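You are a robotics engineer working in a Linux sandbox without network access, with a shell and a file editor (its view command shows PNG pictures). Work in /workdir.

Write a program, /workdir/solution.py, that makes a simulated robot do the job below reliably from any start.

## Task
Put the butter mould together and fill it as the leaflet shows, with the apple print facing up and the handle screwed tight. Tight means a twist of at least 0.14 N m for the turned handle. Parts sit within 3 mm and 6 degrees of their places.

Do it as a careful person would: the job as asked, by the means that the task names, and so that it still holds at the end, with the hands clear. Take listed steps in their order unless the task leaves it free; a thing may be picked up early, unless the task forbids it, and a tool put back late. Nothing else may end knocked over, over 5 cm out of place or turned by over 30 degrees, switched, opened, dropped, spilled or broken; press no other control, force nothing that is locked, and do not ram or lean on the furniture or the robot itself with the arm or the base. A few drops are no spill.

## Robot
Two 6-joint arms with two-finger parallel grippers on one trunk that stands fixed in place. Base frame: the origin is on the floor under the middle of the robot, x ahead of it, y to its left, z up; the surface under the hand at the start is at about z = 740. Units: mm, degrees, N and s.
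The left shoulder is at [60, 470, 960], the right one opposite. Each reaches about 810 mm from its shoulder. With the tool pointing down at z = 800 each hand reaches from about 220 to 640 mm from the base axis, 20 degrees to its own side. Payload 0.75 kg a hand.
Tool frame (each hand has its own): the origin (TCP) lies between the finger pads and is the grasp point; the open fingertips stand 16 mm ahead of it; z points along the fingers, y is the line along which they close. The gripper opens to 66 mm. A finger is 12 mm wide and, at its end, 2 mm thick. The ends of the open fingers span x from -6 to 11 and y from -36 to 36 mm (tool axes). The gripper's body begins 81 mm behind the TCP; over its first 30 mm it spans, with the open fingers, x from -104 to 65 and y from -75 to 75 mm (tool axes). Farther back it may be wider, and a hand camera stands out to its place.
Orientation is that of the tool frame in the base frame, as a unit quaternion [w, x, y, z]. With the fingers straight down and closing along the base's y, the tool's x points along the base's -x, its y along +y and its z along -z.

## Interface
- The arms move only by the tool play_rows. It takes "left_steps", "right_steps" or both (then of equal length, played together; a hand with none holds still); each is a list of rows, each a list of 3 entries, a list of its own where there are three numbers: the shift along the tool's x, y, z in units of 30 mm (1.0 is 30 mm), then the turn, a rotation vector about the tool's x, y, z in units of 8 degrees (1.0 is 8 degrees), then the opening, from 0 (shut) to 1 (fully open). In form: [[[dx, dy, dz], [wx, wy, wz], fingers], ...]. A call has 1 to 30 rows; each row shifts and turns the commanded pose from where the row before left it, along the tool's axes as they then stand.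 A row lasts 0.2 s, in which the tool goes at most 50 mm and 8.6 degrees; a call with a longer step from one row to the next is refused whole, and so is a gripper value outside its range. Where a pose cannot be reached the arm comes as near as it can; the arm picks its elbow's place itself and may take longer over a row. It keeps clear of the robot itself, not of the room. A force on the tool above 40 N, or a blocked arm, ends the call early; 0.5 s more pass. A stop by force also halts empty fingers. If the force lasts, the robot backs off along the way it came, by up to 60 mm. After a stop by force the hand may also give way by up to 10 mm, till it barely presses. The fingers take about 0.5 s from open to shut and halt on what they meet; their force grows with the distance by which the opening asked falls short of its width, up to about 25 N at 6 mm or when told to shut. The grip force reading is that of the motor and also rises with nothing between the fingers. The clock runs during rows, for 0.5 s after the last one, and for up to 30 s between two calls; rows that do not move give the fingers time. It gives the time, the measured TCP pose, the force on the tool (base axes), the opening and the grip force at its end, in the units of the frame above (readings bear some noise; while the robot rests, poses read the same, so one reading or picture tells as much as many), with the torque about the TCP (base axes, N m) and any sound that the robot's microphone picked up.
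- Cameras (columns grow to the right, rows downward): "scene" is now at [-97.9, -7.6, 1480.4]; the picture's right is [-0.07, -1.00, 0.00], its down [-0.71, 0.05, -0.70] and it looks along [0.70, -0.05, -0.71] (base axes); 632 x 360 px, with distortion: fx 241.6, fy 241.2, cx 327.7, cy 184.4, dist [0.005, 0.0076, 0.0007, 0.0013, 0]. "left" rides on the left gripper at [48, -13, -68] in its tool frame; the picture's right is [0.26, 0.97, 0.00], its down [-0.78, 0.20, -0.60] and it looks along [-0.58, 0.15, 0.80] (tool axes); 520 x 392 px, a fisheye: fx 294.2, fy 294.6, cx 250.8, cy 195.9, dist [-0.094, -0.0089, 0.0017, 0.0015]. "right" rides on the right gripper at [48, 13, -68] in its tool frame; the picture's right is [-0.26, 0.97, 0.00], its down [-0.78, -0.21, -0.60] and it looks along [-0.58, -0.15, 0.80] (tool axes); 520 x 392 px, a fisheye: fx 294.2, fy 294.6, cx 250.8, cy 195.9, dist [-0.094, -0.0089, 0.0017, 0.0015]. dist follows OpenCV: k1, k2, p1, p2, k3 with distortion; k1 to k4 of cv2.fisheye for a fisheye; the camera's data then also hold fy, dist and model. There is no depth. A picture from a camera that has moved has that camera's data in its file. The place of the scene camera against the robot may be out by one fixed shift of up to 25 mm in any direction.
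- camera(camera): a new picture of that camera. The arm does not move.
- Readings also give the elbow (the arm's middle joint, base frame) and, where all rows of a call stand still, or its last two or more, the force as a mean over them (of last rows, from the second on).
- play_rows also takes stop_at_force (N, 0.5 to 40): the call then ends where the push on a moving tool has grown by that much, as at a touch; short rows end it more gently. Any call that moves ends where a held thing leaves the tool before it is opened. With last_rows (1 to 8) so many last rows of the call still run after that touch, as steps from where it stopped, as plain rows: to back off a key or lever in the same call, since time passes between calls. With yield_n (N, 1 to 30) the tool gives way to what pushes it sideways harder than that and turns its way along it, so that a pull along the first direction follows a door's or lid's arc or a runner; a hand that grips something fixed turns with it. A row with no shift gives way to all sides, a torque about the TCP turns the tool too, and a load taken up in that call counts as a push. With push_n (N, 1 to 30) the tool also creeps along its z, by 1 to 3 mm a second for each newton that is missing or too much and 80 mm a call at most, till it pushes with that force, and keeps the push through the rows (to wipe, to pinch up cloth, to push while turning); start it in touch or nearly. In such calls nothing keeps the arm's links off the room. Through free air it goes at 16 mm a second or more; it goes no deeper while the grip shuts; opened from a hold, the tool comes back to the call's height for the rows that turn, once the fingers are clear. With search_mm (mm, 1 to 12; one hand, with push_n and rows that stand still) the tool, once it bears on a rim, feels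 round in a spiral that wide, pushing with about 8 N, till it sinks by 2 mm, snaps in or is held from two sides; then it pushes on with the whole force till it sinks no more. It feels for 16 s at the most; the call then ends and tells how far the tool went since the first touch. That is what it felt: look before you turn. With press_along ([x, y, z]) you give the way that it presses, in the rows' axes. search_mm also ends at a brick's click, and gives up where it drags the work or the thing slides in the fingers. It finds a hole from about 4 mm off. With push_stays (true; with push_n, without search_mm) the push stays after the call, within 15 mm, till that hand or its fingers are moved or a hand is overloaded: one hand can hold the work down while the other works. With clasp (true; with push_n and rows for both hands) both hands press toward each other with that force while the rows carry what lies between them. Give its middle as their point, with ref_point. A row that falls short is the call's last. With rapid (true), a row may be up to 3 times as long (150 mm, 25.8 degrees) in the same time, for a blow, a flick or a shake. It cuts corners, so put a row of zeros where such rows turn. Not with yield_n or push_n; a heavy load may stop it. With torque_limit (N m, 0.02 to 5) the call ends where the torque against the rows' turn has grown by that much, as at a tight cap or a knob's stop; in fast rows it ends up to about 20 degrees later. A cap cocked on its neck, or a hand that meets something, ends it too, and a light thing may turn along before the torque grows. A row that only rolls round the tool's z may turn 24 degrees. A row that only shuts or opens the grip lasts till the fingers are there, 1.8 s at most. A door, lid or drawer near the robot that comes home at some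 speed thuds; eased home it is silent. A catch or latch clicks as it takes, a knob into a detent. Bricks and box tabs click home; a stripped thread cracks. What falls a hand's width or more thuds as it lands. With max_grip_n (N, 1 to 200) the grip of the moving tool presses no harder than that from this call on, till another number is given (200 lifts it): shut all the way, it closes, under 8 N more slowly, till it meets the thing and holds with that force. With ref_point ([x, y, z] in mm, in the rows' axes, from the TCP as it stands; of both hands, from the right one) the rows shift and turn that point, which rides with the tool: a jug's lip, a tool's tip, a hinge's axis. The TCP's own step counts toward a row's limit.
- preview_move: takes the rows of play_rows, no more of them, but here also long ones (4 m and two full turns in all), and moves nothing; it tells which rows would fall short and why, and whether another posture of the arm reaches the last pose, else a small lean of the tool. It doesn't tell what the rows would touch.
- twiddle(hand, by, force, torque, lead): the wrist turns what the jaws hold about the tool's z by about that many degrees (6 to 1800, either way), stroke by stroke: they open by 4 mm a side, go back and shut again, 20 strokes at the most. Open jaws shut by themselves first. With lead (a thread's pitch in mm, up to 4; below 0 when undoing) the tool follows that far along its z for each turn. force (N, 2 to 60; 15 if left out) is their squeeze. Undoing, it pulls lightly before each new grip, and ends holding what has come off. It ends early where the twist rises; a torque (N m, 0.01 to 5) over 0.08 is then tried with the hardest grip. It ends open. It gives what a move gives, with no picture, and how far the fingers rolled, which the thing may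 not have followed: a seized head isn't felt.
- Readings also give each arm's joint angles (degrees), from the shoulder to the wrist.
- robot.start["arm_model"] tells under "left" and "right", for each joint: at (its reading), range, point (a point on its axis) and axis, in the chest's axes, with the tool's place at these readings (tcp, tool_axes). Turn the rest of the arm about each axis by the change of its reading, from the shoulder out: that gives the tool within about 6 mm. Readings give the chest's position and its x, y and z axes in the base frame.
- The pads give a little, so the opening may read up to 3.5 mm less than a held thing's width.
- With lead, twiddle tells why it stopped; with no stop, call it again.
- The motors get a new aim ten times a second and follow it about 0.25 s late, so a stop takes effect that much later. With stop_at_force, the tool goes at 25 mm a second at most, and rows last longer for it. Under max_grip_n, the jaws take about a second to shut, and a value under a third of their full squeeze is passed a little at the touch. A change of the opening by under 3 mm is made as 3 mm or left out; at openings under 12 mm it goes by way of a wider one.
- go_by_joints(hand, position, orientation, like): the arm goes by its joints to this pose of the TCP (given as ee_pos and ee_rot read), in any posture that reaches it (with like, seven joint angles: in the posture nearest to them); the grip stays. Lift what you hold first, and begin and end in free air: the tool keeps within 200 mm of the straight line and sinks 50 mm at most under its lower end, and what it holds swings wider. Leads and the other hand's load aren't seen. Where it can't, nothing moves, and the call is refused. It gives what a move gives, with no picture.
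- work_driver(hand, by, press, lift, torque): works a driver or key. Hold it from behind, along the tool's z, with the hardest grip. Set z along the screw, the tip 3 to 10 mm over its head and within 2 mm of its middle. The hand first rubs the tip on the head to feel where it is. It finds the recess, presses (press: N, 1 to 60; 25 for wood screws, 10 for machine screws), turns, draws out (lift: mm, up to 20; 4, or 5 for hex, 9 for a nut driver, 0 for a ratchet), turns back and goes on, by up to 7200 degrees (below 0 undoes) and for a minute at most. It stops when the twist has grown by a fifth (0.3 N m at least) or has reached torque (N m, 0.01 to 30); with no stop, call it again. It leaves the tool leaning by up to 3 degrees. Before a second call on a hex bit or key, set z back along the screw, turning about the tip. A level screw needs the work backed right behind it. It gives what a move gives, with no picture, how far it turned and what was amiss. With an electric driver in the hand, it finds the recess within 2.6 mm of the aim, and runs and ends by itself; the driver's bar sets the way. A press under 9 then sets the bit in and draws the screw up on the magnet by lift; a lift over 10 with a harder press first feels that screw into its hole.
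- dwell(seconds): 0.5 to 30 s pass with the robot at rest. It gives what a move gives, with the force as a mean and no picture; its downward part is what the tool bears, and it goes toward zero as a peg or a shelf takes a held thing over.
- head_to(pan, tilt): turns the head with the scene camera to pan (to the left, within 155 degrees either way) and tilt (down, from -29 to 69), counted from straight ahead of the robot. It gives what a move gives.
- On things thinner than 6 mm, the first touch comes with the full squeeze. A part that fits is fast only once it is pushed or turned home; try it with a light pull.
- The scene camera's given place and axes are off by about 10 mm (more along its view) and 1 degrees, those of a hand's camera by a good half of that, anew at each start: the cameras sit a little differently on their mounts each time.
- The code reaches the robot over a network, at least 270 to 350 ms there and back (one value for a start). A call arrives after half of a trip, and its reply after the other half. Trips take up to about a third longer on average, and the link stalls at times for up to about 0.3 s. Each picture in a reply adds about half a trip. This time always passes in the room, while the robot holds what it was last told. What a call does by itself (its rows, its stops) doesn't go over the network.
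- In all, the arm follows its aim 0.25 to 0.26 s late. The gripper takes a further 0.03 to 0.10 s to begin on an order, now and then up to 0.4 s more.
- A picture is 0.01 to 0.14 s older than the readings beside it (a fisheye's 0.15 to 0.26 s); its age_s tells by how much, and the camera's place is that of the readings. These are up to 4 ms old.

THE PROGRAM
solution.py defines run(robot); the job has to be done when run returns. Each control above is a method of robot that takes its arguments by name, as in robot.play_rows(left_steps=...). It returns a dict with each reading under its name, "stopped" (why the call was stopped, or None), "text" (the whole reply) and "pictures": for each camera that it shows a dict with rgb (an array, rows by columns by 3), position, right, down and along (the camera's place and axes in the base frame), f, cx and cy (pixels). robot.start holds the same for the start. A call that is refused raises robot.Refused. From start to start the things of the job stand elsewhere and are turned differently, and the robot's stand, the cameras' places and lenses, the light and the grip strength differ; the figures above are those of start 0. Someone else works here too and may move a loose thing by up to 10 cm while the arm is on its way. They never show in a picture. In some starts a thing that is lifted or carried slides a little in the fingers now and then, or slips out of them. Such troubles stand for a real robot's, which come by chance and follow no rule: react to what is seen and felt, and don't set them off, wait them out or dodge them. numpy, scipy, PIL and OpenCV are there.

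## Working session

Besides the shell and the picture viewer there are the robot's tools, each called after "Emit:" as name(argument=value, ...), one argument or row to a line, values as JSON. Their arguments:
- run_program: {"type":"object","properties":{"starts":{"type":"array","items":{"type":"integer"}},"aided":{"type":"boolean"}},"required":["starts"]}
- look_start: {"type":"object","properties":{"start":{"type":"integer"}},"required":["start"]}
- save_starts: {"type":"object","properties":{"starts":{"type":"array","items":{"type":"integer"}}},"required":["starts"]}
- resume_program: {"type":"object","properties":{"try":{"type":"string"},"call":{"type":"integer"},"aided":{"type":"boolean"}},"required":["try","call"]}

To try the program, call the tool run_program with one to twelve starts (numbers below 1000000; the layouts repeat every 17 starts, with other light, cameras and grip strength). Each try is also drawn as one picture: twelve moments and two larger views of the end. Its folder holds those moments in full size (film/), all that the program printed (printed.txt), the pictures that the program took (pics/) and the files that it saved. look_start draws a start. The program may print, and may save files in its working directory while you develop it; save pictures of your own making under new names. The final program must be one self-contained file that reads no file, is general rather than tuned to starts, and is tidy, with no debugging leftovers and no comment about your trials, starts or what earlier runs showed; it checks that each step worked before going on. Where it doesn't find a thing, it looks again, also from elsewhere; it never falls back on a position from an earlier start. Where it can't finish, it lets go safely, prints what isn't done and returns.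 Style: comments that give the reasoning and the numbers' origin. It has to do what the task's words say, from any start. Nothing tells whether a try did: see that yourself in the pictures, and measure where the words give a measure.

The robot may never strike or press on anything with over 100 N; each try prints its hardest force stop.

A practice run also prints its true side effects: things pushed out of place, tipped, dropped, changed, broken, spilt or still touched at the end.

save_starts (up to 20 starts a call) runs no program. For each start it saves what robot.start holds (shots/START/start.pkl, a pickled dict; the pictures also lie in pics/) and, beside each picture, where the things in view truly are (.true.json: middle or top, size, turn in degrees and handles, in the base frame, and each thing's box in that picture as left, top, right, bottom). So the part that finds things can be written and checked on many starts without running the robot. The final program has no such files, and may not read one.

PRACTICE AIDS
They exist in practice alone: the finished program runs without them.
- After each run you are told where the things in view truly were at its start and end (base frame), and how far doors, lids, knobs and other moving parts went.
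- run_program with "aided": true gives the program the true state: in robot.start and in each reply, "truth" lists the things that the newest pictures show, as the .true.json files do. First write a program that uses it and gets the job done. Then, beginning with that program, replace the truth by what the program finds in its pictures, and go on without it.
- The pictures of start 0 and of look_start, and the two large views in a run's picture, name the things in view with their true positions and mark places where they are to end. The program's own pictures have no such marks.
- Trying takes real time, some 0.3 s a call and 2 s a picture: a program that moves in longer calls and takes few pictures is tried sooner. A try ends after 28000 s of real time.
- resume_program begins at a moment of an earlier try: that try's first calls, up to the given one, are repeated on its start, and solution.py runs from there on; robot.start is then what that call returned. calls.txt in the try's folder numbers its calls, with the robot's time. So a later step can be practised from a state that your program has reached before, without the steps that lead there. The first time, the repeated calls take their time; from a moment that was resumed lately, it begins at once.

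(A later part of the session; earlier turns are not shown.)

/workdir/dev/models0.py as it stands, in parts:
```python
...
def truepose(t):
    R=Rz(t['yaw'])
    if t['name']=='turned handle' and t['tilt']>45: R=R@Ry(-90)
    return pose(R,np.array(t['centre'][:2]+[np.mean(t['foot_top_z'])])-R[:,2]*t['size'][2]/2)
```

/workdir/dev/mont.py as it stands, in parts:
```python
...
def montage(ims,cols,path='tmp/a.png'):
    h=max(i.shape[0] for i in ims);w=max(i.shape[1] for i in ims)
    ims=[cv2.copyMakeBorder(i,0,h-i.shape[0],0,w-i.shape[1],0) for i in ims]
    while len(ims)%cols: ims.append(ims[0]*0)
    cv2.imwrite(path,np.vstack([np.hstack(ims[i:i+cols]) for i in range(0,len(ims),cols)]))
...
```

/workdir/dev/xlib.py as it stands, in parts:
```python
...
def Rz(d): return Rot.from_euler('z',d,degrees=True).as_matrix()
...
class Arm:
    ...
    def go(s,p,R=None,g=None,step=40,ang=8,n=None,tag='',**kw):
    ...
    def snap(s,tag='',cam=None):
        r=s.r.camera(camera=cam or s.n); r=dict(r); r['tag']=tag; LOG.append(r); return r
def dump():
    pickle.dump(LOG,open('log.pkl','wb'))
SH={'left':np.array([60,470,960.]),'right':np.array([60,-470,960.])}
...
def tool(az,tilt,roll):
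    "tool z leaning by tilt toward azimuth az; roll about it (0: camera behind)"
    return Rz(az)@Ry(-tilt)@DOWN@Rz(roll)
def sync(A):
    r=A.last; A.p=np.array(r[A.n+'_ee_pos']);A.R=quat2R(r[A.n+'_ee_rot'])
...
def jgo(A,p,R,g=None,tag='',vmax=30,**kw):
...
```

```bash
cd /workdir; cat dev/vis0.py; cat dev/models0.py; cat dev/fing.py
```

```text
import numpy as np, cv2, pickle
from scipy.spatial.transform import Rotation as Rot
def pose(R=None,p=None):
    T=np.eye(4)
    if R is not None: T[:3,:3]=R
    if p is not None: T[:3,3]=p
    return T
def inv(T): return pose(T[:3,:3].T,-T[:3,:3].T@T[:3,3])
def rotv(v): return cv2.Rodrigues(np.radians(np.asarray(v,float)))[0]
def step(v): return pose(rotv(v[3:]),v[:3])
def unstep(T): return np.r_[T[:3,3],Rot.from_matrix(T[:3,:3]).as_rotvec(degrees=True)]
def app(T,P): return P@T[:3,:3].T+T[:3,3]
def Rz(d): return rotv([0,0,d])
def Ry(d): return rotv([0,d,0])
def Rx(d): return rotv([d,0,0])
def quat2R(q): return Rot.from_quat([q[1],q[2],q[3],q[0]]).as_matrix()
class Pic:
    def __init__(s,p):
        s.rgb=p['rgb'];s.f=np.array([p['f'],p['fy']]);s.c=np.array([p['cx'],p['cy']]);s.k=np.array(p['dist']);s.fish=p['model']=='fisheye'
        R=np.c_[p['right'],p['down'],p['along']];U,_,V=np.linalg.svd(R);s.T=pose(U@V,p['position'])
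        s.h,s.w=s.rgb.shape[:2]
        L=np.log(cv2.GaussianBlur(s.rgb.astype(np.float32),(0,0),0.6)+12)
        s.feat=np.dstack([L.mean(2),(L[...,0]-L[...,2])*0.8,(L[...,1]-(L[...,0]+L[...,2])/2)*0.8])
        m=cv2.GaussianBlur(s.rgb.astype(np.float32),(0,0),1.0)
        s.wood=(m[...,0]-m[...,2])/(m[...,0]+m[...,2]+20)
        dark=((m.max(2)<75)&(np.abs(s.wood)<0.13)).astype(np.uint8)
        dark=cv2.morphologyEx(dark,cv2.MORPH_OPEN,np.ones((7,7),np.uint8))
        s.dark=dark>0
        s.bad=cv2.dilate(dark,np.ones((9,9),np.uint8))>0
    def proj(s,P):
        if s.fish:
            r=np.hypot(P[...,0],P[...,1])+1e-9;t=np.minimum(np.arctan2(r,P[...,2]),1.4);t2=t*t;k=s.k
            d=t*(1+t2*(k[0]+t2*(k[1]+t2*(k[2]+t2*k[3]))))/r
            return P[...,:2]*d[...,None]*s.f+s.c
        x,y=P[...,0]/P[...,2],P[...,1]/P[...,2];r=x*x+y*y;k=s.k;g=1+r*(k[0]+r*(k[1]+r*k[4]))
        return np.stack([x*g+2*k[2]*x*y+k[3]*(r+2*x*x),y*g+k[2]*(r+2*y*y)+2*k[3]*x*y],-1)*s.f+s.c
    def ray(s,uv):
        uv=np.asarray(uv,float).reshape(-1,2);m=(uv-s.c)/s.f;r=np.hypot(*m.T)+1e-9;t=r.copy();k=s.k
        for _ in range(20):
            t2=t*t;t=r/(1+t2*(k[0]+t2*(k[1]+t2*(k[2]+t2*k[3]))))
        return np.c_[m/r[:,None]*np.sin(t)[:,None],np.cos(t)]
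class Shape:
    def __init__(s,boxes,lathes=(),circles=(),gap=3.,fixed=None):
        s.B=np.array([[b[0::2],b[1::2]] for b in boxes],float).reshape(-1,2,3);s.lathes=[(np.array(c,float),np.array(p,float)) for c,p in lathes]
        P=[];D=[];E=[];e=0
        for lo,hi in s.B:
            for a in range(3):
                b,c=(a+1)%3,(a+2)%3
                for u in (lo,hi):
                    for v in (lo,hi):
                        n=fixed[len(P)] if fixed else max(1,int((hi[a]-lo[a]-2)/gap))
                        q=np.zeros((n,3));q[:,a]=lo[a]+1+(hi[a]-lo[a]-2)*(np.arange(n)+.5)/n;q[:,b]=u[b];q[:,c]=v[c]
                        P.append(q);D.append(np.tile(np.eye(3)[a],(n,1)));E.append(np.full(n,e));e+=1
        s.counts=[len(q) for q in P]
        if P:
            P=np.vstack(P);D=np.vstack(D);E=np.concatenate(E)
            U,V=np.roll(D,1,1),np.roll(D,2,1)
            k=sum(s.inside(P+.2*(i*U+j*V)).astype(int) for i in(1,-1) for j in(1,-1))
            s.keep=k%2==1
        else: P=np.zeros((0,3));D=P;E=np.zeros(0,int);s.keep=np.zeros(0,bool)
        for x,y,z,r in circles:
            n=24 if r>8 else 10;a=np.arange(n)*2*np.pi/n
            P=np.vstack([P,np.c_[x+r*np.cos(a),y+r*np.sin(a),z+0*a]]);D=np.vstack([D,np.c_[-np.sin(a),np.cos(a),0*a]]);E=np.r_[E,np.full(n,e)];e+=1;s.keep=np.r_[s.keep,np.ones(n,bool)]
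        s.P,s.D,s.E=P,D,E
    def inside(s,P): return ((P[:,None]>s.B[:,0])&(P[:,None]<s.B[:,1])).all(2).any(1)
    def edges(s,eye):
        P,D,E,K=[s.P],[s.D],[s.E],[s.keep];e=1000
        for c,prof in s.lathes:
            v=eye-np.r_[c,0];rho=np.hypot(*v[:2]);phi=np.arctan2(v[1],v[0])
            for (z0,r0),(z1,r1) in zip(prof[:-1],prof[1:]):
                if z1-z0<.5: continue
                m=(r1-r0)/(z1-z0);cs=(r0+m*(v[2]-z0))/rho;ok=abs(cs)<1
                for sg in(1,-1):
                    a=phi+sg*np.arccos(np.clip(cs,-1,1));u=np.array([np.cos(a),np.sin(a)]);t=(np.arange(3)+.5)/3
                    P.append(np.c_[c+np.outer(r0+(r1-r0)*t,u),z0+(z1-z0)*t]);d=np.r_[m*u,1];D.append(np.tile(d/np.linalg.norm(d),(3,1)));E.append(np.full(3,e));e+=1;K.append(np.full(3,ok))
        return np.vstack(P),np.vstack(D),np.concatenate(E),np.concatenate(K)
    def hides(s,eye,P):
        out=np.zeros(len(P),bool);d=P-eye;L=np.linalg.norm(d,axis=1)
        if len(s.B):
            iv=1/np.where(abs(d)<1e-9,1e-9,d)[:,None];a=(s.B[:,0]+.05-eye)*iv;b=(s.B[:,1]-.05-eye)*iv
            t0=np.minimum(a,b).max(2);t1=np.maximum(a,b).min(2)
            out|=((t0<t1)&(t0<1-.3/L[:,None])&(t1>0)).any(1)
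        for c,prof in s.lathes:
            Q=P[:,None]-(d/L[:,None])[:,None]*np.arange(1,60,1.)[:,None]
            out|=(np.hypot(Q[...,0]-c[0],Q[...,1]-c[1])<np.interp(Q[...,2],prof[:,0],prof[:,1],0,0)-.3).any(1)
        return out
def samples(pic,Tc,bodies):
    "visible edge samples of each body: list of (idx, world P, world D)"
    out=[];eye=Tc[:3,3];Ti=inv(Tc)
    for S,T in bodies:
        P,D,E,K=S.edges(app(inv(T),eye));W=app(T,P);C=app(Ti,W);uv=pic.proj(C)
        ok=K&(uv>6).all(1)&(uv[:,0]<pic.w-7)&(uv[:,1]<pic.h-7)&(C[:,2]>0.35*np.linalg.norm(C,axis=1))
        i=np.nonzero(ok)[0]
        for S2,T2 in bodies:
            if len(i): J=inv(T2);i=i[~S2.hides(app(J,eye),app(J,W[i]))]
        out.append((i,W[i],D[i]@T[:3,:3].T,E[i]))
    return out
def profile(pic,uv,n,L):
    k=np.arange(-L-1,L+1.01,.5);t=n[:,::-1]*[1,-1]
    acc=0
    for j in(-2,-1,0,1,2):
        g=(uv[:,None]+k[None,:,None]*n[:,None]+j*t[:,None]).astype(np.float32)
        acc=acc+cv2.remap(pic.feat,g[...,0],g[...,1],cv2.INTER_LINEAR,borderMode=cv2.BORDER_REPLICATE)
    G=np.linalg.norm(acc[:,4:]-acc[:,:-4],axis=2)/5
    k=k[2:-2];g=np.round(uv[:,None]+k[None,:,None]*n[:,None]).astype(int)
    G[pic.bad[g[...,1].clip(0,pic.h-1),g[...,0].clip(0,pic.w-1)]]=0
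    return k,G
def match(pic,uv,n,sig):
    L=int(min(25,max(3,2.5*sig)));k,G=profile(pic,uv,n,L)
    pk=np.zeros_like(G,bool);pk[:,1:-1]=(G[:,1:-1]>=G[:,:-2])&(G[:,1:-1]>G[:,2:])&(G[:,:-2]>0)&(G[:,2:]>0)
    sc=pk*(G**2/(G**2+.1**2))*np.exp(-.5*(k/sig)**2)*(G>.035)
    j=sc.argmax(1).clip(1,len(k)-2);r=np.arange(len(uv));a,b,c=G[r,j-1],G[r,j],G[r,j+1]
    off=k[j]+.25*np.clip((a-c)/(a-2*b+c-1e-9),-1,1)
    return off,sc[r,j]
def normals(pic,Tc,W,D):
    Ti=inv(Tc);uv=pic.proj(app(Ti,W));t=pic.proj(app(Ti,W+.1*D))-uv;t/=np.linalg.norm(t,axis=1)[:,None]+1e-12
    return uv,t[:,::-1]*[1,-1]
def fitcam(pic,Tc,bodies,sigs=(8,6,4,3,2,1.5,1,1),prior=(20,5)):
    T0=Tc
    for sig in sigs:
        S=samples(pic,Tc,bodies);W=np.vstack([x[1] for x in S]);D=np.vstack([x[2] for x in S])
        uv,n=normals(pic,Tc,W,D);off,w=match(pic,uv,n,sig)
        J=np.stack([((pic.proj(app(inv(Tc@step(e*.01)),W))-uv)*n).sum(1)/.01 for e in np.eye(6)],1)
        Pi=np.diag(1/np.repeat(prior,3)**2.);x=np.zeros(6);x0=unstep(inv(Tc)@T0)
        for _ in range(4):
            ww=w/(1+((off-J@x)/(.6*sig))**2)/sig**2/3
            x=np.linalg.solve(J.T@(J*ww[:,None])+Pi,J.T@(ww*off)+Pi@x0)
        Tc=Tc@step(x)
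    good=~pic.bad[uv[:,1].astype(int),uv[:,0].astype(int)]
    return Tc,w[good].mean()
def overlay(pic,Tc,bodies,z=3,crop=None):
    im=cv2.resize(pic.rgb[:,:,::-1],None,fx=z,fy=z,interpolation=cv2.INTER_CUBIC)
    for i,W,D,E in samples(pic,Tc,bodies):
        for u in pic.proj(app(inv(Tc),W)):
            if not pic.dark[int(u[1]),int(u[0])]: cv2.circle(im,tuple(np.round((u+.5)*z*16-8).astype(int)),int(14),(0,255,0),-1,cv2.LINE_AA,4)
    im=cv2.rotate(im,cv2.ROTATE_180)
    if crop: im=im[int(crop[1]*z):int(crop[3]*z),int(crop[0]*z):int(crop[2]*z)]
    return im
from vis0 import *
DIM=dict(bh=24,sl=89.5,si=29,so=44,sd=10,px=38,pr=3.5,
 gx0=51,gx1=62,gd=4,st=68,n0=68.5,n1=79.5,
 cb=18,ci=42, ph=12,sr=4,hx=38,hr=5,ring=24,
 rw=7,rh=20,rg=14,rw2=7,rg2=12,sp=28,sp2=26,
 bl=108,bw=62,sL=88,sT=6,sH=76,eT=5,eW=33,eH=66,cT=5,cL=52,cH=37,pL=50,pW=28.5,pH=12,qL=50.5,qW=28.5,
 h1=3,hr0=12.5,h2=10,hr1=8.5,h3=14,hr1b=8.5,h4=22,h5=36,hr2=9,hR=17)
def shapes(d,fix=None):
    g=type('G',(),d);S={};f=(lambda n:fix[n].counts) if fix else (lambda n:None)
    def add(n,*a,**k): S[n]=Shape(*a,fixed=f(n),**k)
    add('mould base',[(-g.bl,g.bl,-g.bw,g.bw,0,g.bh-g.sd),(-g.bl,g.bl,g.so,g.bw,g.bh-g.sd,g.bh),(-g.bl,g.bl,-g.bw,-g.so,g.bh-g.sd,g.bh),(-g.sl,g.sl,-g.si,g.si,g.bh-g.sd,g.bh),(g.sl,g.bl,-g.so,g.so,g.bh-g.sd,g.bh),(-g.bl,-g.sl,-g.so,g.so,g.bh-g.sd,g.bh)],
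        [((x,0),[(g.bh,g.pr),(33,g.pr)]) for x in(-g.px,g.px)],[(x,0,33,g.pr-.5) for x in(-g.px,g.px)])
    T=g.sT
    b=[(-g.gx1,g.gx1,-T,T-g.gd,0,g.sH),(-g.gx0,g.gx0,T-g.gd,T,0,g.sH),(g.gx1,g.sL,-T,T,0,g.st),(-g.sL,-g.gx1,-T,T,0,g.st)]
    for a,c in((g.gx1,g.n0),(g.n1,g.sL)): b+=[(a,c,-T,T,g.st,g.sH),(-c,-a,-T,T,g.st,g.sH)]
    add('grooved side',b)
    add('end board',[(-g.eT,g.eT,-g.eW,g.eW,0,g.eH)])
    add('mould clamp',[(-g.cT,g.cT,-g.cL,g.cL,g.cb,g.cH),(-g.cT,g.cT,g.ci,g.cL,0,g.cb),(-g.cT,g.cT,-g.cL,-g.ci,0,g.cb)])
    add('apple print board',[(-g.pL,g.pL,-g.pW,g.pW,0,g.pH)],circles=[(-g.hx,0,g.pH,g.hr),(g.hx,0,g.pH,g.hr)])
    add('pressing board',[(-g.qL,g.qL,-g.qW,g.qW,0,g.ph)],[((0,0),[(g.ph,g.sr),(30,g.sr)])],[(0,0,30,g.sr-.3)])
    add('butter block',[(-48.5,48.5,-26.5,26.5,.5,43.5)])
    add('butter slate',[(-65,65,-42,42,0,7)])
    pr=[(0,g.hr0),(g.h1,g.hr0),(g.h2,g.hr1),(g.h3,g.hr1b),(g.h4,g.hR),(g.h5,g.hR),(42,g.hr2)]
    add('turned handle',[],[((0,0),pr)],[(0,0,0,g.hr0),(0,0,g.h5,g.hR),(0,0,g.h4,g.hR),(0,0,42,g.hr2)])
    for n,L,W,sp,gp,w in(('long rack',70,44,g.sp,g.rg,g.rw),('short rack',30,41,g.sp2,g.rg2,g.rw2)):
        b=[(-L,L,-W,W,0,8)]
        for c in(sp,-sp): b+=[(-L,L,c+gp/2,c+gp/2+w,8,g.rh),(-L,L,c-gp/2-w,c-gp/2,8,g.rh)]
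        add(n,b)
    return S
def truepose(t):
    R=Rz(t['yaw'])
    if t['name']=='turned handle' and t['tilt']>45: R=R@Ry(-90)
    return pose(R,np.array(t['centre'][:2]+[np.mean(t['foot_top_z'])])-R[:,2]*t['size'][2]/2)
import sys; sys.path.insert(0,'dev')
from vis0 import *; from mont import montage
from scipy.optimize import least_squares
np.set_printoptions(suppress=True,linewidth=150,precision=2)
D=[];M0={'left':[],'right':[]}
for s in list(range(17))+list(range(101,141)):
    d=pickle.load(open(f'shots/{s}/start.pkl','rb'))
    for h in M0:
        p=Pic(d['pictures'][h]);M0[h].append(unstep(inv(pose(quat2R(d[h+'_ee_rot']),d[h+'_ee_pos']))@p.T));D.append((s,h,d[h+'_gripper_width'],p))
for h in M0: print(h,np.mean(M0[h],0).round(3).tolist(),np.std(M0[h],0)); M0[h]=step(np.mean(M0[h],0))
for r in pickle.load(open('runs/006_start13/log.pkl','rb'))[:14]:
    h=list(r['pictures'])[0];D.append((13,h,r['state'][h+'_gripper_width'],Pic(r['pictures'][h])))
g=np.array([-6,0,16, -6,0, 6,0,16, 6,2,16, 17,20, 20,0.])
def lines(g,w,eye):
    P=[];Dd=[];I=[];t=(np.arange(16)+1.5)/17
    for s in(1,-1):
        f=lambda x,y,z:np.array([x,s*(w/2+y),z])
        a,b,c=f(*g[0:3]),f(*g[5:8]),f(*g[8:11]);mid=f(2,5,-5)
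        vis=s*eye[1]<w/2-2
        segs=[(a,f(g[3],g[4],-30),t,vis and w>12),(a,b,np.array([.3,.5,.7]),vis and w>4),(c,f(g[11],g[12],-15),t,True),(b,f(g[13],g[14],-15),t,s*eye[1]>w/2+2 and w>4)]
        for p,q,tt,ok in segs:
            P.append(p+np.outer(tt,q-p));Dd.append(np.tile((q-p)/np.linalg.norm(q-p),(len(tt),1)));I.append(np.c_[np.tile(mid,(len(tt),1)),np.full(len(tt),ok)])
    return np.vstack(P),np.vstack(Dd),np.vstack(I)
def meas(pic,Tc,w,L):
    P,Dd,I=lines(g,w,Tc[:3,3]);uv,n=normals(pic,Tc,P,Dd);n*=np.sign(((uv-pic.proj(app(inv(Tc),I[:,:3])))*n).sum(1))[:,None]
    k=np.arange(-L-2,L+2.01,.5);G=(uv[:,None]+k[None,:,None]*n[:,None]).astype(np.float32)
    V=cv2.remap(cv2.GaussianBlur(pic.rgb.max(2).astype(np.float32),(0,0),.6),G[...,0],G[...,1],cv2.INTER_LINEAR)
    S=(V[:,6:-2]-V[:,2:-6]);W=S/(V[:,6:-2]+V[:,2:-6]+20)*(V[:,:-8]<85)
    return P,uv,n,k[4:-4],S,W*I[:,3:]
def jac(pic,Tc,P,uv,n): return np.stack([((pic.proj(app(inv(Tc@step(e*.01)),P))-uv)*n).sum(1)/.01 for e in np.eye(6)],1)
X={};rng=np.random.default_rng(0);sg=np.array([3.5,3.5,3.5,.35,.35,.35])
def coarse():
  for s,h,w,pic in D:
    if (s,h) in X and w<60: continue
    Tc=M0[h]
    for L in(40,15):
        P,uv,n,k,S,W=meas(pic,Tc,w,L);J=jac(pic,Tc,P,uv,n)
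        W=cv2.GaussianBlur(np.clip(W,0,.3).astype(np.float32),(0,0),L/8,sigmaY=.01)
        x=rng.normal(size=(3000,6))*sg*L/40
        for it in range(4):
            v=W[np.arange(len(P)),np.clip(((x@J.T+L)*2).astype(int),0,len(k)-1)].sum(1);E=x[np.argsort(-v)[:30]];x=E[rng.integers(30,size=500)]+rng.normal(size=(500,6))*E.std(0)*.5
        Tc=Tc@step(E.mean(0))
    X[s,h]=Tc
g0=g.copy()
for rnd in range(2):
  coarse();keys=list(X)
  for sig in(6,4,3,2,1.5,1,1):
    N=len(g)+6*len(keys);H=np.zeros((N,N));b=np.zeros(N);rs=[]
    for s,h,w,pic in D:
        Tc=X[s,h];P,uv,n,k,S,W=meas(pic,Tc,w,int(3*sig));pk=np.zeros(S.shape,bool);pk[:,1:-1]=(S[:,1:-1]>=S[:,2:])&(S[:,1:-1]>S[:,:-2])
        sc=pk*np.clip(W,0,.3)*np.exp(-.5*(k/sig)**2);j=sc.argmax(1).clip(1,len(k)-2);r=np.arange(len(P))
        off=k[j]+.25*np.clip((S[r,j-1]-S[r,j+1])/(S[r,j-1]-2*S[r,j]+S[r,j+1]-1e-9),-1,1);wt=sc[r,j]*3/(1+(off/.6/sig)**2)
        Jg=np.stack([((pic.proj(app(inv(Tc),lines(g+e*.01,w,Tc[:3,3])[0]))-uv)*n).sum(1)/.01 for e in np.eye(len(g))],1)
        J=np.c_[Jg,jac(pic,Tc,P,uv,n)];c=np.r_[np.arange(len(g)),len(g)+6*keys.index((s,h))+np.arange(6)]
        H[np.ix_(c,c)]+=J.T@(J*wt[:,None]);b[c]+=J.T@(wt*off);rs+=list(off[wt>.2])
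    for i,(s,h) in enumerate(keys):
        c=len(g)+6*i+np.arange(6);H[c,c]+=1/sg**2;b[c]+=unstep(inv(X[s,h])@M0[h])/sg**2
    c=np.arange(len(g));H[c,c]+=1/25;b[c]+=(g0-g)/25
    x=np.linalg.solve(H,b);g=g+x[:len(g)]
    for i,k_ in enumerate(keys): X[k_]=X[k_]@step(x[len(g)+6*i:][:6])
  print(np.std(rs),len(rs)/len(D),g)
for h in M0:
    E=np.array([np.r_[X[k][:3,3]-M0[h][:3,3],unstep(inv(M0[h])@X[k])[3:]] for k in X if k[1]==h]);print(h,E.mean(0),E.std(0),unstep(inv(M0[h])@X[13,h]))
ims=[]
for s,h,w,pic in [D[i] for i in(0,31,50,116,118,125)]:
    im=cv2.resize(np.clip(pic.rgb[:,:,::-1]*1.4,0,255).astype(np.uint8),None,fx=2,fy=2,interpolation=cv2.INTER_CUBIC);P,_,I=lines(g,w,X[s,h][:3,3])
    for u in pic.proj(app(inv(X[s,h]),P[I[:,3]>0])): cv2.circle(im,tuple(np.round((u+.5)*32-8).astype(int)),20,(0,255,0),-1,cv2.LINE_AA,4)
    ims.append(cv2.rotate(im,cv2.ROTATE_180)[150:620,150:1000])
montage(ims,2)
```

View /workdir/start0/pics/000_scene.png

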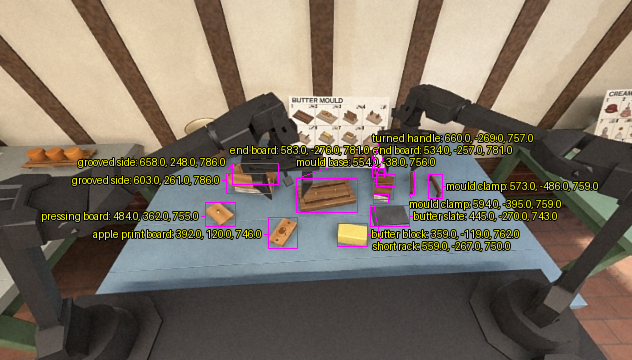

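```bash
cd /workdir; ls shots/0 shots/0/pics; cat shots/0/pics/000_scene.true.json | head -80; python -c "import matplotlib; print(matplotlib.__version__)"
```

```text
shots/0:
pics
start.pkl

shots/0/pics:
000_left.json
000_left.png
000_left.true.json
000_right.json
000_right.png
000_right.true.json
000_scene.json
000_scene.png
000_scene.true.json
{"time_s": 0.0, "things": [{"name": "mould base", "centre": [554.0, -38.0, 756.0], "size": [216.0, 124.0, 33.0], "yaw": 99.0, "tilt": 0, "foot_top_z": [740.0, 773.0], "box": [296, 178, 357, 212]}, {"name": "apple print board", "centre": [392.0, 120.0, 746.0], "size": [100.0, 57.0, 12.0], "yaw": 152.0, "tilt": 0, "foot_top_z": [740.0, 752.0], "box": [268, 217, 297, 248]}, {"name": "grooved side", "centre": [603.0, 261.0, 786.0], "size": [176.0, 12.0, 76.0], "yaw": -103.0, "tilt": 0, "foot_top_z": [748.0, 824.0], "box": [226, 173, 273, 193]}, {"name": "end board", "centre": [534.0, -257.0, 781.0], "size": [10.0, 66.0, 66.0], "yaw": -22.0, "tilt": 0, "foot_top_z": [748.0, 814.0], "box": [373, 183, 393, 199]}, {"name": "mould clamp", "centre": [594.0, -395.0, 759.0], "size": [10.0, 104.0, 37.0], "yaw": -104.0, "tilt": 0, "foot_top_z": [740.0, 777.0], "box": [409, 171, 414, 194]}, {"name": "grooved side", "centre": [658.0, 248.0, 786.0], "size": [176.0, 12.0, 76.0], "yaw": 77.0, "tilt": 0, "foot_top_z": [748.0, 824.0], "box": [232, 163, 278, 184]}, {"name": "end board", "centre": [583.0, -276.0, 781.0], "size": [10.0, 66.0, 66.0], "yaw": -22.0, "tilt": 0, "foot_top_z": [748.0, 814.0], "box": [376, 174, 395, 186]}, {"name": "mould clamp", "centre": [573.0, -486.0, 759.0], "size": [10.0, 104.0, 37.0], "yaw": 89.0, "tilt": 0, "foot_top_z": [740.0, 777.0], "box": [428, 174, 442, 198]}, {"name": "butter block", "centre": [359.0, -119.0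, 762.0], "size": [98.0, 54.0, 44.0], "yaw": 78.0, "tilt": 0, "foot_top_z": [740.0, 784.0], "box": [337, 223, 367, 246]}, {"name": "pressing board", "centre": [484.0, 362.0, 755.0], "size": [101.0, 57.0, 30.0], "yaw": -132.0, "tilt": 0, "foot_top_z": [740.0, 770.0], "box": [205, 202, 235, 226]}, {"name": "turned handle", "centre": [660.0, -269.0, 757.0], "size": [34.0, 34.0, 42.0], "yaw": -129.0, "tilt": 90, "foot_top_z": [740.0, 774.0], "box": [372, 168, 384, 177]}, {"name": "butter slate", "centre": [445.0, -270.0, 743.0], "size": [130.0, 84.0, 7.0], "yaw": -90.0, "tilt": 0, "foot_top_z": [740.0, 747.0], "box": [370, 205, 409, 226]}, {"name": "short rack", "centre": [559.0, -267.0, 750.0], "size": [60.0, 82.0, 20.0], "yaw": -112.0, "tilt": 0, "foot_top_z": [740.0, 760.0], "box": [373, 194, 388, 203]}]}Traceback (most recent call last):
  File "<string>", line 1, in <module>
    import matplotlib; print(matplotlib.__version__)
    ^^^^^^^^^^^^^^^^^
ModuleNotFoundError: No module named 'matplotlib'
```

```bash
cd /workdir; ls runs/005_start13 runs/005_start13/pics | head -40; cat runs/005_start13/calls.txt | head -10; cat dev/mont.py; cat dev/ba.py
```

```text
runs/005_start13:
calls.txt
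film
film.png
log.pkl
pics
printed.txt
solution.py

runs/005_start13/pics:
000_left.json
000_left.png
000_right.json
000_right.png
000_scene.json
000_scene.png
005_scene.json
005_scene.png
010_right.json
010_right.png
013_right.json
013_right.png
015_right.json
015_right.png
018_right.json
018_right.png
020_right.json
020_right.png
027_right.json
027_right.png
030_right.json
030_right.png
032_right.json
032_right.png
035_right.json
035_right.png
037_right.json
037_right.png
040_right.json
040_right.png
1 3.6 s play_rows
2 8.1 s play_rows
3 9.7 s head_to
4 10.0 s camera
5 12.2 s play_rows
6 17.7 s play_rows
7 20.1 s play_rows
8 20.5 s camera
9 23.4 s play_rows
10 23.7 s camera
import pickle,cv2,numpy as np,sys
def montage(ims,cols,path='tmp/a.png'):
    h=max(i.shape[0] for i in ims);w=max(i.shape[1] for i in ims)
    ims=[cv2.copyMakeBorder(i,0,h-i.shape[0],0,w-i.shape[1],0) for i in ims]
    while len(ims)%cols: ims.append(ims[0]*0)
    cv2.imwrite(path,np.vstack([np.hstack(ims[i:i+cols]) for i in range(0,len(ims),cols)]))
if __name__=='__main__':
    L=pickle.load(open(sys.argv[1]+'/log.pkl','rb'))
    sel=[int(a) for a in sys.argv[2].split(',')]; cols=int(sys.argv[3]); z=float(sys.argv[4]); crop=[int(a) for a in sys.argv[5].split(',')] if len(sys.argv)>5 else [0,0,1000,1000]
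    ims=[]
    for i in sel:
        p=list(L[i]['pictures'].values())[0]
        im=cv2.rotate(p['rgb'][:,:,::-1],cv2.ROTATE_180)[crop[1]:crop[3],crop[0]:crop[2]]
        im=cv2.resize(im,None,fx=z,fy=z,interpolation=cv2.INTER_CUBIC)
        cv2.putText(im,str(i),(5,20),0,0.7,(0,255,255),2); ims.append(im)
    montage(ims,cols)
import sys; sys.path.insert(0,'dev')
from models0 import *; from mont import montage
import scipy.sparse as sp, scipy.sparse.linalg as spl
L=pickle.load(open('runs/005_start13/log.pkl','rb'));C,TH=pickle.load(open('tmp/cams13.pkl','rb'))
pics=[Pic(list(r['pictures'].values())[0]) for r in L]
d=dict(DIM);S=shapes(d);TH=[t for t in TH if t['name'] in S];T=[truepose(t) for t in TH];T0=[t.copy() for t in T]
keys=[k for k in d if k!='ring'];nd=len(keys);nb=len(T);rng=np.random.default_rng(0)
use=[]
for i,pic in enumerate(pics):
    B=[(S[t['name']],X) for t,X in zip(TH,T)]
    Tc,q=fitcam(pic,C[i],B,(3,2,1.5))
    if q<.52:
        j=i-1 if i else 1
        Tc2,q2=fitcam(pic,C[j]@inv(pics[j].T)@pic.T,B)
        if q2>q: Tc,q=Tc2,q2
    C[i]=Tc
    if q>.45: use.append(i)
print(len(use))
N=nd+6*nb+6*len(pics)+4; intr=np.zeros(4)
for it,sig in enumerate((2.5,2,1.5,1.2,1,1)):
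    S=shapes(d);S1=[shapes({**d,k:d[k]+.01},S) for k in keys];H=np.zeros((N,N));g=np.zeros(N);rs=[]
    for i in use:
        pic=pics[i];Tc=C[i];B=[(S[t['name']],X) for t,X in zip(TH,T)]
        for b,(idx,W,D,E) in enumerate(samples(pic,Tc,B)):
            if len(idx)==0: continue
            uv,n=normals(pic,Tc,W,D);off,w=match(pic,uv,n,sig);w=w/(1+(off/(.6*sig))**2)*np.minimum(1,(170/np.linalg.norm(W-Tc[:3,3],axis=1))**2)
            f=lambda Tc_,W_:((pic.proj(app(inv(Tc_),W_))-uv)*n).sum(1)/.01
            nm=TH[b]['name'];eye=app(inv(T[b]),Tc[:3,3]);cols=[];J=[]
            P0=S[nm].edges(eye)[0]
            for k in range(nd):
                s1=S1[k][nm]
                if np.array_equal(s1.P,S[nm].P) and not s1.lathes: continue
                P1=s1.edges(eye)[0]
                if np.abs(P1-P0).max()>1e-6: cols.append(k);J.append(f(Tc,app(T[b],P1[idx])))
            for k,e in enumerate(np.eye(6)):
                cols.append(nd+6*b+k);J.append(f(Tc,app(T[b]@step(e*.01),P0[idx])))
                cols.append(nd+6*nb+6*i+k);J.append(f(Tc@step(e*.01),W))
            m=(uv-pic.c)/pic.f
            cols+=[N-4,N-3,N-2,N-1];J+=[(m*n).sum(1),n[:,0],n[:,1],(m*n).sum(1)*(m*m).sum(1)]
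            J=np.array(J).T;H[np.ix_(cols,cols)]+=J.T@(J*w[:,None]);g[cols]+=J.T@(w*off);rs+=list(off[w>.3])
    for k,key in enumerate(keys):
        s_=.02 if key in('bl',) else 3;H[k,k]+=1/s_**2;g[k]+=(DIM[key]-d[key])/s_**2
    for b in range(nb):
        sg=np.array([.3,.3,.02,.02,.02,.3]) if TH[b]['tilt']<45 else np.array([.3,.3,.3,.5,1,.3])
        if TH[b]['name'] in('grooved side','end board'): sg[3:5]=.2
        j=nd+6*b+np.arange(6);H[j,j]+=1/sg**2;g[j]+=unstep(inv(T[b])@T0[b])/sg**2
    H+=np.eye(N)*1e-3
    xi=np.linalg.solve(H,g)[-4:]
    x=np.linalg.solve(H[:-4,:-4],g[:-4])
    for k,key in enumerate(keys): d[key]+=x[k]
    for b in range(nb): T[b]=T[b]@step(x[nd+6*b:nd+6*b+6])
    for i in use: C[i]=C[i]@step(x[nd+6*nb+6*i:][:6])
    print(sig,np.std(rs).round(3),len(rs),'intr',xi.round(2))
print({k:round(float(v),2) for k,v in d.items()})
for b in range(nb): print(TH[b]['name'],unstep(inv(T0[b])@T[b]).round(2))
pickle.dump((C,TH,T,d,use),open('tmp/ba13.pkl','wb'))
S=shapes(d);B=[(S[t['name']],X) for t,X in zip(TH,T)]
montage([overlay(pics[i],C[i],B,3,(150,70,370,300)) for i in (37,46,4,29,31,8)],3)
```

```bash
cd /workdir; cat > dev/lay.py <<'EOF'
import sys; sys.path.insert(0,'dev')
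from models0 import *; from mont import montage
import json,glob
def layout(s):
    th={}
    for f in glob.glob(f'shots/{s}/pics/*.true.json')+[g for k in range(101,141) if k%17==s%17 for g in glob.glob(f'shots/{k}/pics/*.true.json')]:
        for t in json.load(open(f))['things']:
            th[(t['name'],round(t['centre'][0]/8),round(t['centre'][1]/8))]=t
    out=[]
    for t in th.values():
        if not any(o['name']==t['name'] and np.hypot(o['centre'][0]-t['centre'][0],o['centre'][1]-t['centre'][1])<15 for o in out): out.append(t)
    return out
if __name__=='__main__':
  ims=[]
  for s in range(17):
    k=.42;im=np.full((270,480,3),255,np.uint8)
    px=lambda x,y:(int(240-y*k),int(270-(x-180)*k))
    for sy in(470,-470): cv2.circle(im,px(60,sy),int(590*k),(200,200,200),1)
    L=layout(s)
    for t in L:
        T=truepose(t);c=np.array(t['centre'][:2]);R=Rz(t['yaw'])[:2,:2];h=np.array(t['size'][:2])/2
        P=[px(*(c+R@(h*v))) for v in([1,1],[1,-1],[-1,-1],[-1,1])]
        col={'mould base':(0,0,0),'butter block':(0,200,220),'apple print board':(0,160,0),'pressing board':(200,0,200),'turned handle':(0,0,255),'mould clamp':(0,0,140),'grooved side':(255,100,0),'end board':(255,0,0)}.get(t['name'],(150,150,150))
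        cv2.polylines(im,[np.array(P)],True,col,1,cv2.LINE_AA)
        if t['name']=='turned handle': cv2.line(im,px(*c),px(*(c+T[:2,2]*60)),col,1)
    cv2.putText(im,f'{s} ({len(L)})',(5,20),0,.6,(0,0,0),1);cv2.rectangle(im,(0,0),(479,269),(0,0,0));ims.append(im)
  montage(ims,4)
EOF
python dev/lay.py
```

```text
(no output)
```

View /workdir/tmp/a.png

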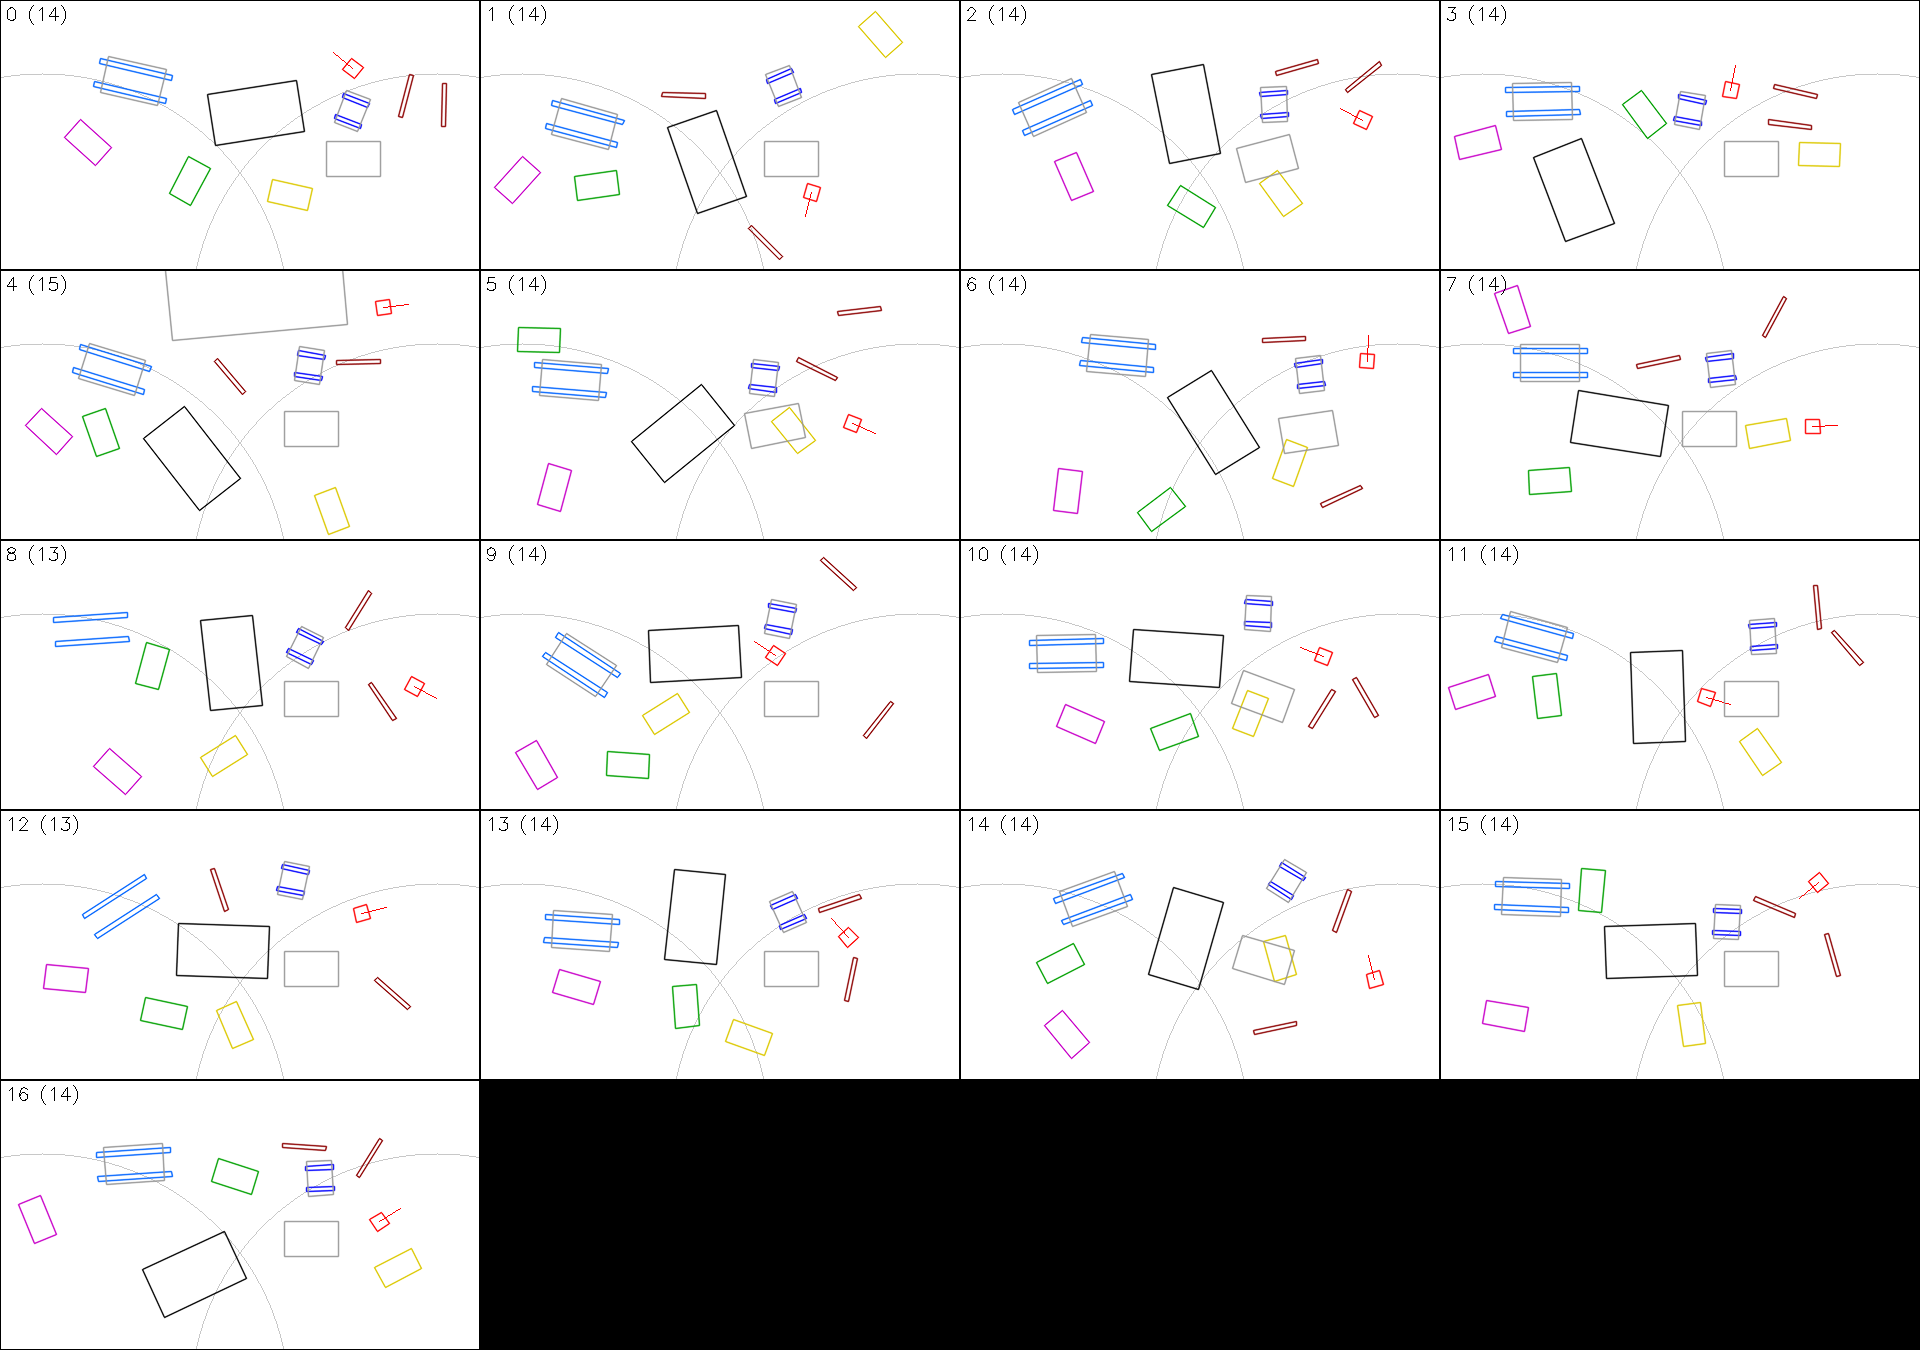

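```bash
cd /workdir; python - <<'EOF'
import sys; sys.path.insert(0,'dev')
from lay import *
for t in layout(5): print(t['name'],t['centre'],t['yaw'],t['size'])
EOF
cp dev/xlib.py solution.py; cat >> solution.py <<'EOF'
def push(A,a,b,z):
    v=np.array(a)-SH[A.n][:2];az=np.degrees(np.arctan2(v[1],v[0]))
    R=tool(az,20,0)
    jgo(A,[*a,880],R,0.0,'above')
    r=A.go([*a,735],tag='down',step=10,stop_at_force=12)
    sync(A);zt=A.p[2]
    A.go([*a,zt+z+6],tag='up',step=5)
    A.snap('low')
    A.go([*b,zt+z+6],tag='push',step=5,stop_at_force=25)
    A.snap('pushed')
    if A.last['stopped']: sync(A)
    d=np.array(a)-b;d=d/np.linalg.norm(d)*12
    A.go(A.p+[*d,0],step=5)
    A.go(A.p+[0,0,140],step=12)
def run(robot):
    L=Arm(robot,'left');R=Arm(robot,'right')
    jgo(R,[380,-420,1000],tool(0,0,0))
    push(L,(530,70),(400,10),6)
    push(L,(480,270),(535,275),4)
    jgo(L,[380,420,1000],tool(0,0,0))
    push(R,(565,-270),(565,-190),4)
    jgo(R,[380,-420,1000],tool(0,0,0))
    dump()
EOF
```

```text
mould base [434.0, 88.0, 756.0] 129.0 [216.0, 124.0, 33.0]
apple print board [656.0, 431.0, 746.0] 88.0 [100.0, 57.0, 12.0]
grooved side [533.0, 359.0, 786.0] -95.0 [176.0, 12.0, 76.0]
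end board [541.0, -102.0, 781.0] -7.0 [10.0, 66.0, 66.0]
mould clamp [725.0, -332.0, 759.0] -173.0 [10.0, 104.0, 37.0]
grooved side [589.0, 354.0, 786.0] 85.0 [176.0, 12.0, 76.0]
end board [592.0, -108.0, 781.0] -7.0 [10.0, 66.0, 66.0]
mould clamp [587.0, -230.0, 759.0] 153.0 [10.0, 104.0, 37.0]
butter block [440.0, -175.0, 769.0] -142.0 [98.0, 54.0, 44.0]
pressing board [305.0, 395.0, 755.0] -15.0 [101.0, 57.0, 30.0]
turned handle [457.0, -315.0, 757.0] 68.0 [34.0, 34.0, 42.0]
butter slate [452.0, -131.0, 743.0] -79.0 [130.0, 84.0, 7.0]
short rack [566.0, -105.0, 750.0] -97.0 [60.0, 82.0, 20.0]
long rack [561.0, 356.0, 750.0] -95.0 [140.0, 88.0, 20.0]
```

Emit:
run_program(
  starts=[5],
  aided=true,
)

```text
start 5: the program ran to its end; ended at 70 s after 27 calls; force stops 0; side effects: none; picture: runs/009_start5/film.png
truly, at the start (base frame, mm): mould base middle [434.0, 87.0, 756.0], turned 129.0 degrees; apple print board middle [656.0, 431.0, 746.0], turned 88.0 degrees; grooved side middle [533.0, 359.0, 786.0], turned -95.0 degrees; end board middle [541.0, -102.0, 781.0], turned -7.0 degrees; mould clamp middle [725.0, -333.0, 759.0], turned -173.0 degrees; grooved side middle [589.0, 354.0, 786.0], turned 85.0 degrees; end board middle [592.0, -108.0, 781.0], turned -7.0 degrees; mould clamp middle [586.0, -230.0, 759.0], turned 153.0 degrees; butter block middle [440.0, -175.0, 769.0], turned -142.0 degrees; pressing board middle [305.0, 395.0, 755.0], turned -15.0 degrees; turned handle middle [457.0, -315.0, 757.0], turned 68.0 degrees; butter slate middle [452.0, -131.0, 743.0], turned -79.0 degrees; short rack middle [566.0, -105.0, 750.0], turned -97.0 degrees; long rack middle [561.0, 356.0, 750.0], turned -95.0 degrees
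truly, at the end (base frame, mm): mould base middle [412.0, 76.0, 756.0], turned 121.0 degrees; apple print board middle [656.0, 431.0, 746.0], turned 88.0 degrees; grooved side middle [548.0, 355.0, 786.0], turned -89.0 degrees; end board middle [541.0, -102.0, 781.0], turned -7.0 degrees; mould clamp middle [725.0, -333.0, 759.0], turned -173.0 degrees; grooved side middle [597.0, 356.0, 786.0], turned 91.0 degrees; end board middle [592.0, -108.0, 781.0], turned -7.0 degrees; mould clamp middle [586.0, -231.0, 759.0], turned 154.0 degrees; butter block middle [440.0, -175.0, 769.0], turned -142.0 degrees; pressing board middle [305.0, 395.0, 755.0], turned -15.0 degrees; turned handle middle [457.0, -315.0, 757.0], turned 68.0 degrees; long rack middle [569.0, 355.0, 750.0], turned -89.0 degrees; butter slate middle [452.0, -131.0, 743.0], turned -79.0 degrees; short rack middle [566.0, -105.0, 750.0], turned -97.0 degrees
.9  1.  40.6] [0.3 0.3 0.2] F [-1.6, 2.8, -1.9] w 0.0 stopped in row 12 (left hand): the force on the tool changed by as much as was asked; the commanded pose now lies on the row's line, as far along as the tool got []
left up t 12.4 cmd [530.   70.  787.6] err [-2.2  0.6 -7.7] [ 0.4  0.5 -0.1] F [15.9, -13.3, -7.5] w 0.0 None []
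left push t 19.4 cmd [400.   10.  787.6] err [-0.6  3.1 -4.6] [0.7 0.4 0.1] F [9.6, -14.0, -5.6] w 0.0 None []
left  t 21.2 cmd [410.9  15.  787.6] err [-5.5  2.7 -4.3] [ 0.9  0.3 -0.1] F [0.5, -1.3, -3.4] w 0.0 None []
left  t 24.4 cmd [410.9  15.  927.6] err [ -4.5   2.6 -10.6] [ 1.1  0.7 -0.1] F [-0.1, 0.2, -6.1] w 0.0 None []
left above t 27.8 cmd [480. 270. 880.] err [-2.5 -2.2 -2.1] [-0.6  0.9 -0. ] F [11.6, -6.2, -2.3] 0.0
left down t 34.3 cmd [480. 270. 735.] err [-0.8 -3.6 25.2] [-1.  -0.5 -0.2] F [-1.5, 0.4, -1.3] w 0.0 stopped in row 15 (left hand): the force on the tool changed by as much as was asked; the commanded pose now lies on the row's line, as far along as the tool got []
left up t 35.7 cmd [480.  270.  770.2] err [-3.6 -0.1 -6.7] [ 0.4  0.7 -0.1] F [8.7, -5.4, -8.1] w 0.0 None []
left push t 39.4 cmd [535.  275.  770.2] err [-5.8 -0.8  0.6] [ 0.   0.5 -0.1] F [-11.4, 3.7, 3.6] w 0.0 None []
left  t 41.2 cmd [523.  273.9 770.2] err [-3.4  1.5 -6.9] [0.4 1.3 0. ] F [12.1, -4.5, -6.0] w 0.0 None []
left  t 44.4 cmd [523.  273.9 910.2] err [ -4.7   1.8 -12.8] [ 0.5  1.8 -0.1] F [-0.2, 1.1, -8.6] w 0.0 None []
left  t 47.2 cmd [ 380.  420. 1000.] err [2.1 0.2 0.5] [-0.3  0.5 -0.3] F [10.1, -1.9, 1.2] 0.0
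right above t 50.5 cmd [ 565. -270.  880.] err [-5.9  0.2 -2.4] [-0.1  1.1 -0.5] F [-10.9, -4.4, 0.2] 0.0
right down t 55.4 cmd [ 565. -270.  735.] err [ 2.2  1.1 58.1] [ 0.5 -0.3 -0.7] F [0.1, 0.0, 0.1] w 0.0 stopped in row 11 (right hand): the force on the tool changed by as much as was asked; the commanded pose now lies on the row's line, as far along as the tool got []
right up t 56.8 cmd [ 565.  -270.   803.1] err [-1.2  0.6 -9.7] [-0.2  0.8  0.2] F [11.9, 5.0, -6.9] w 0.0 None []
right push t 61.3 cmd [ 565.  -190.   803.1] err [-1.  -1.3  3.4] [-0.2 -0.2  0.4] F [-11.5, -7.4, 1.6] w 0.0 None []
right  t 63.1 cmd [ 565.  -202.   803.1] err [0.7 2.5 0. ] [-0.3  0.   0.4] F [7.0, 4.0, -0.9] w 0.0 None []
right  t 66.4 cmd [ 565.  -202.   943.1] err [ -3.7   0.3 -14.9] [-1.   1.2  0.5] F [1.6, 2.2, -6.5] w 0.0 None []
right  t 69.6 cmd [ 380. -420. 1000.] err [1.1 2.6 1.1] [ 0.1 -0.2  0.5] F [9.3, 1.5, 1.2] 0.0
```

```bash
cd /workdir; python - <<'EOF'
s=open('solution.py').read()
i=s.index('def run(robot)')
s=s[:i]+'''def run(robot):
    L=Arm(robot,'left');R=Arm(robot,'right')
    jgo(R,[380,-420,1000],tool(0,0,0))
    push(L,(540,110),(360,110),6)
    push(L,(480,355),(570,355),4)
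    jgo(L,[380,420,1000],tool(0,0,0))
    dump()
'''
open('solution.py','w').write(s)
EOF
```

```text
(no output)
```

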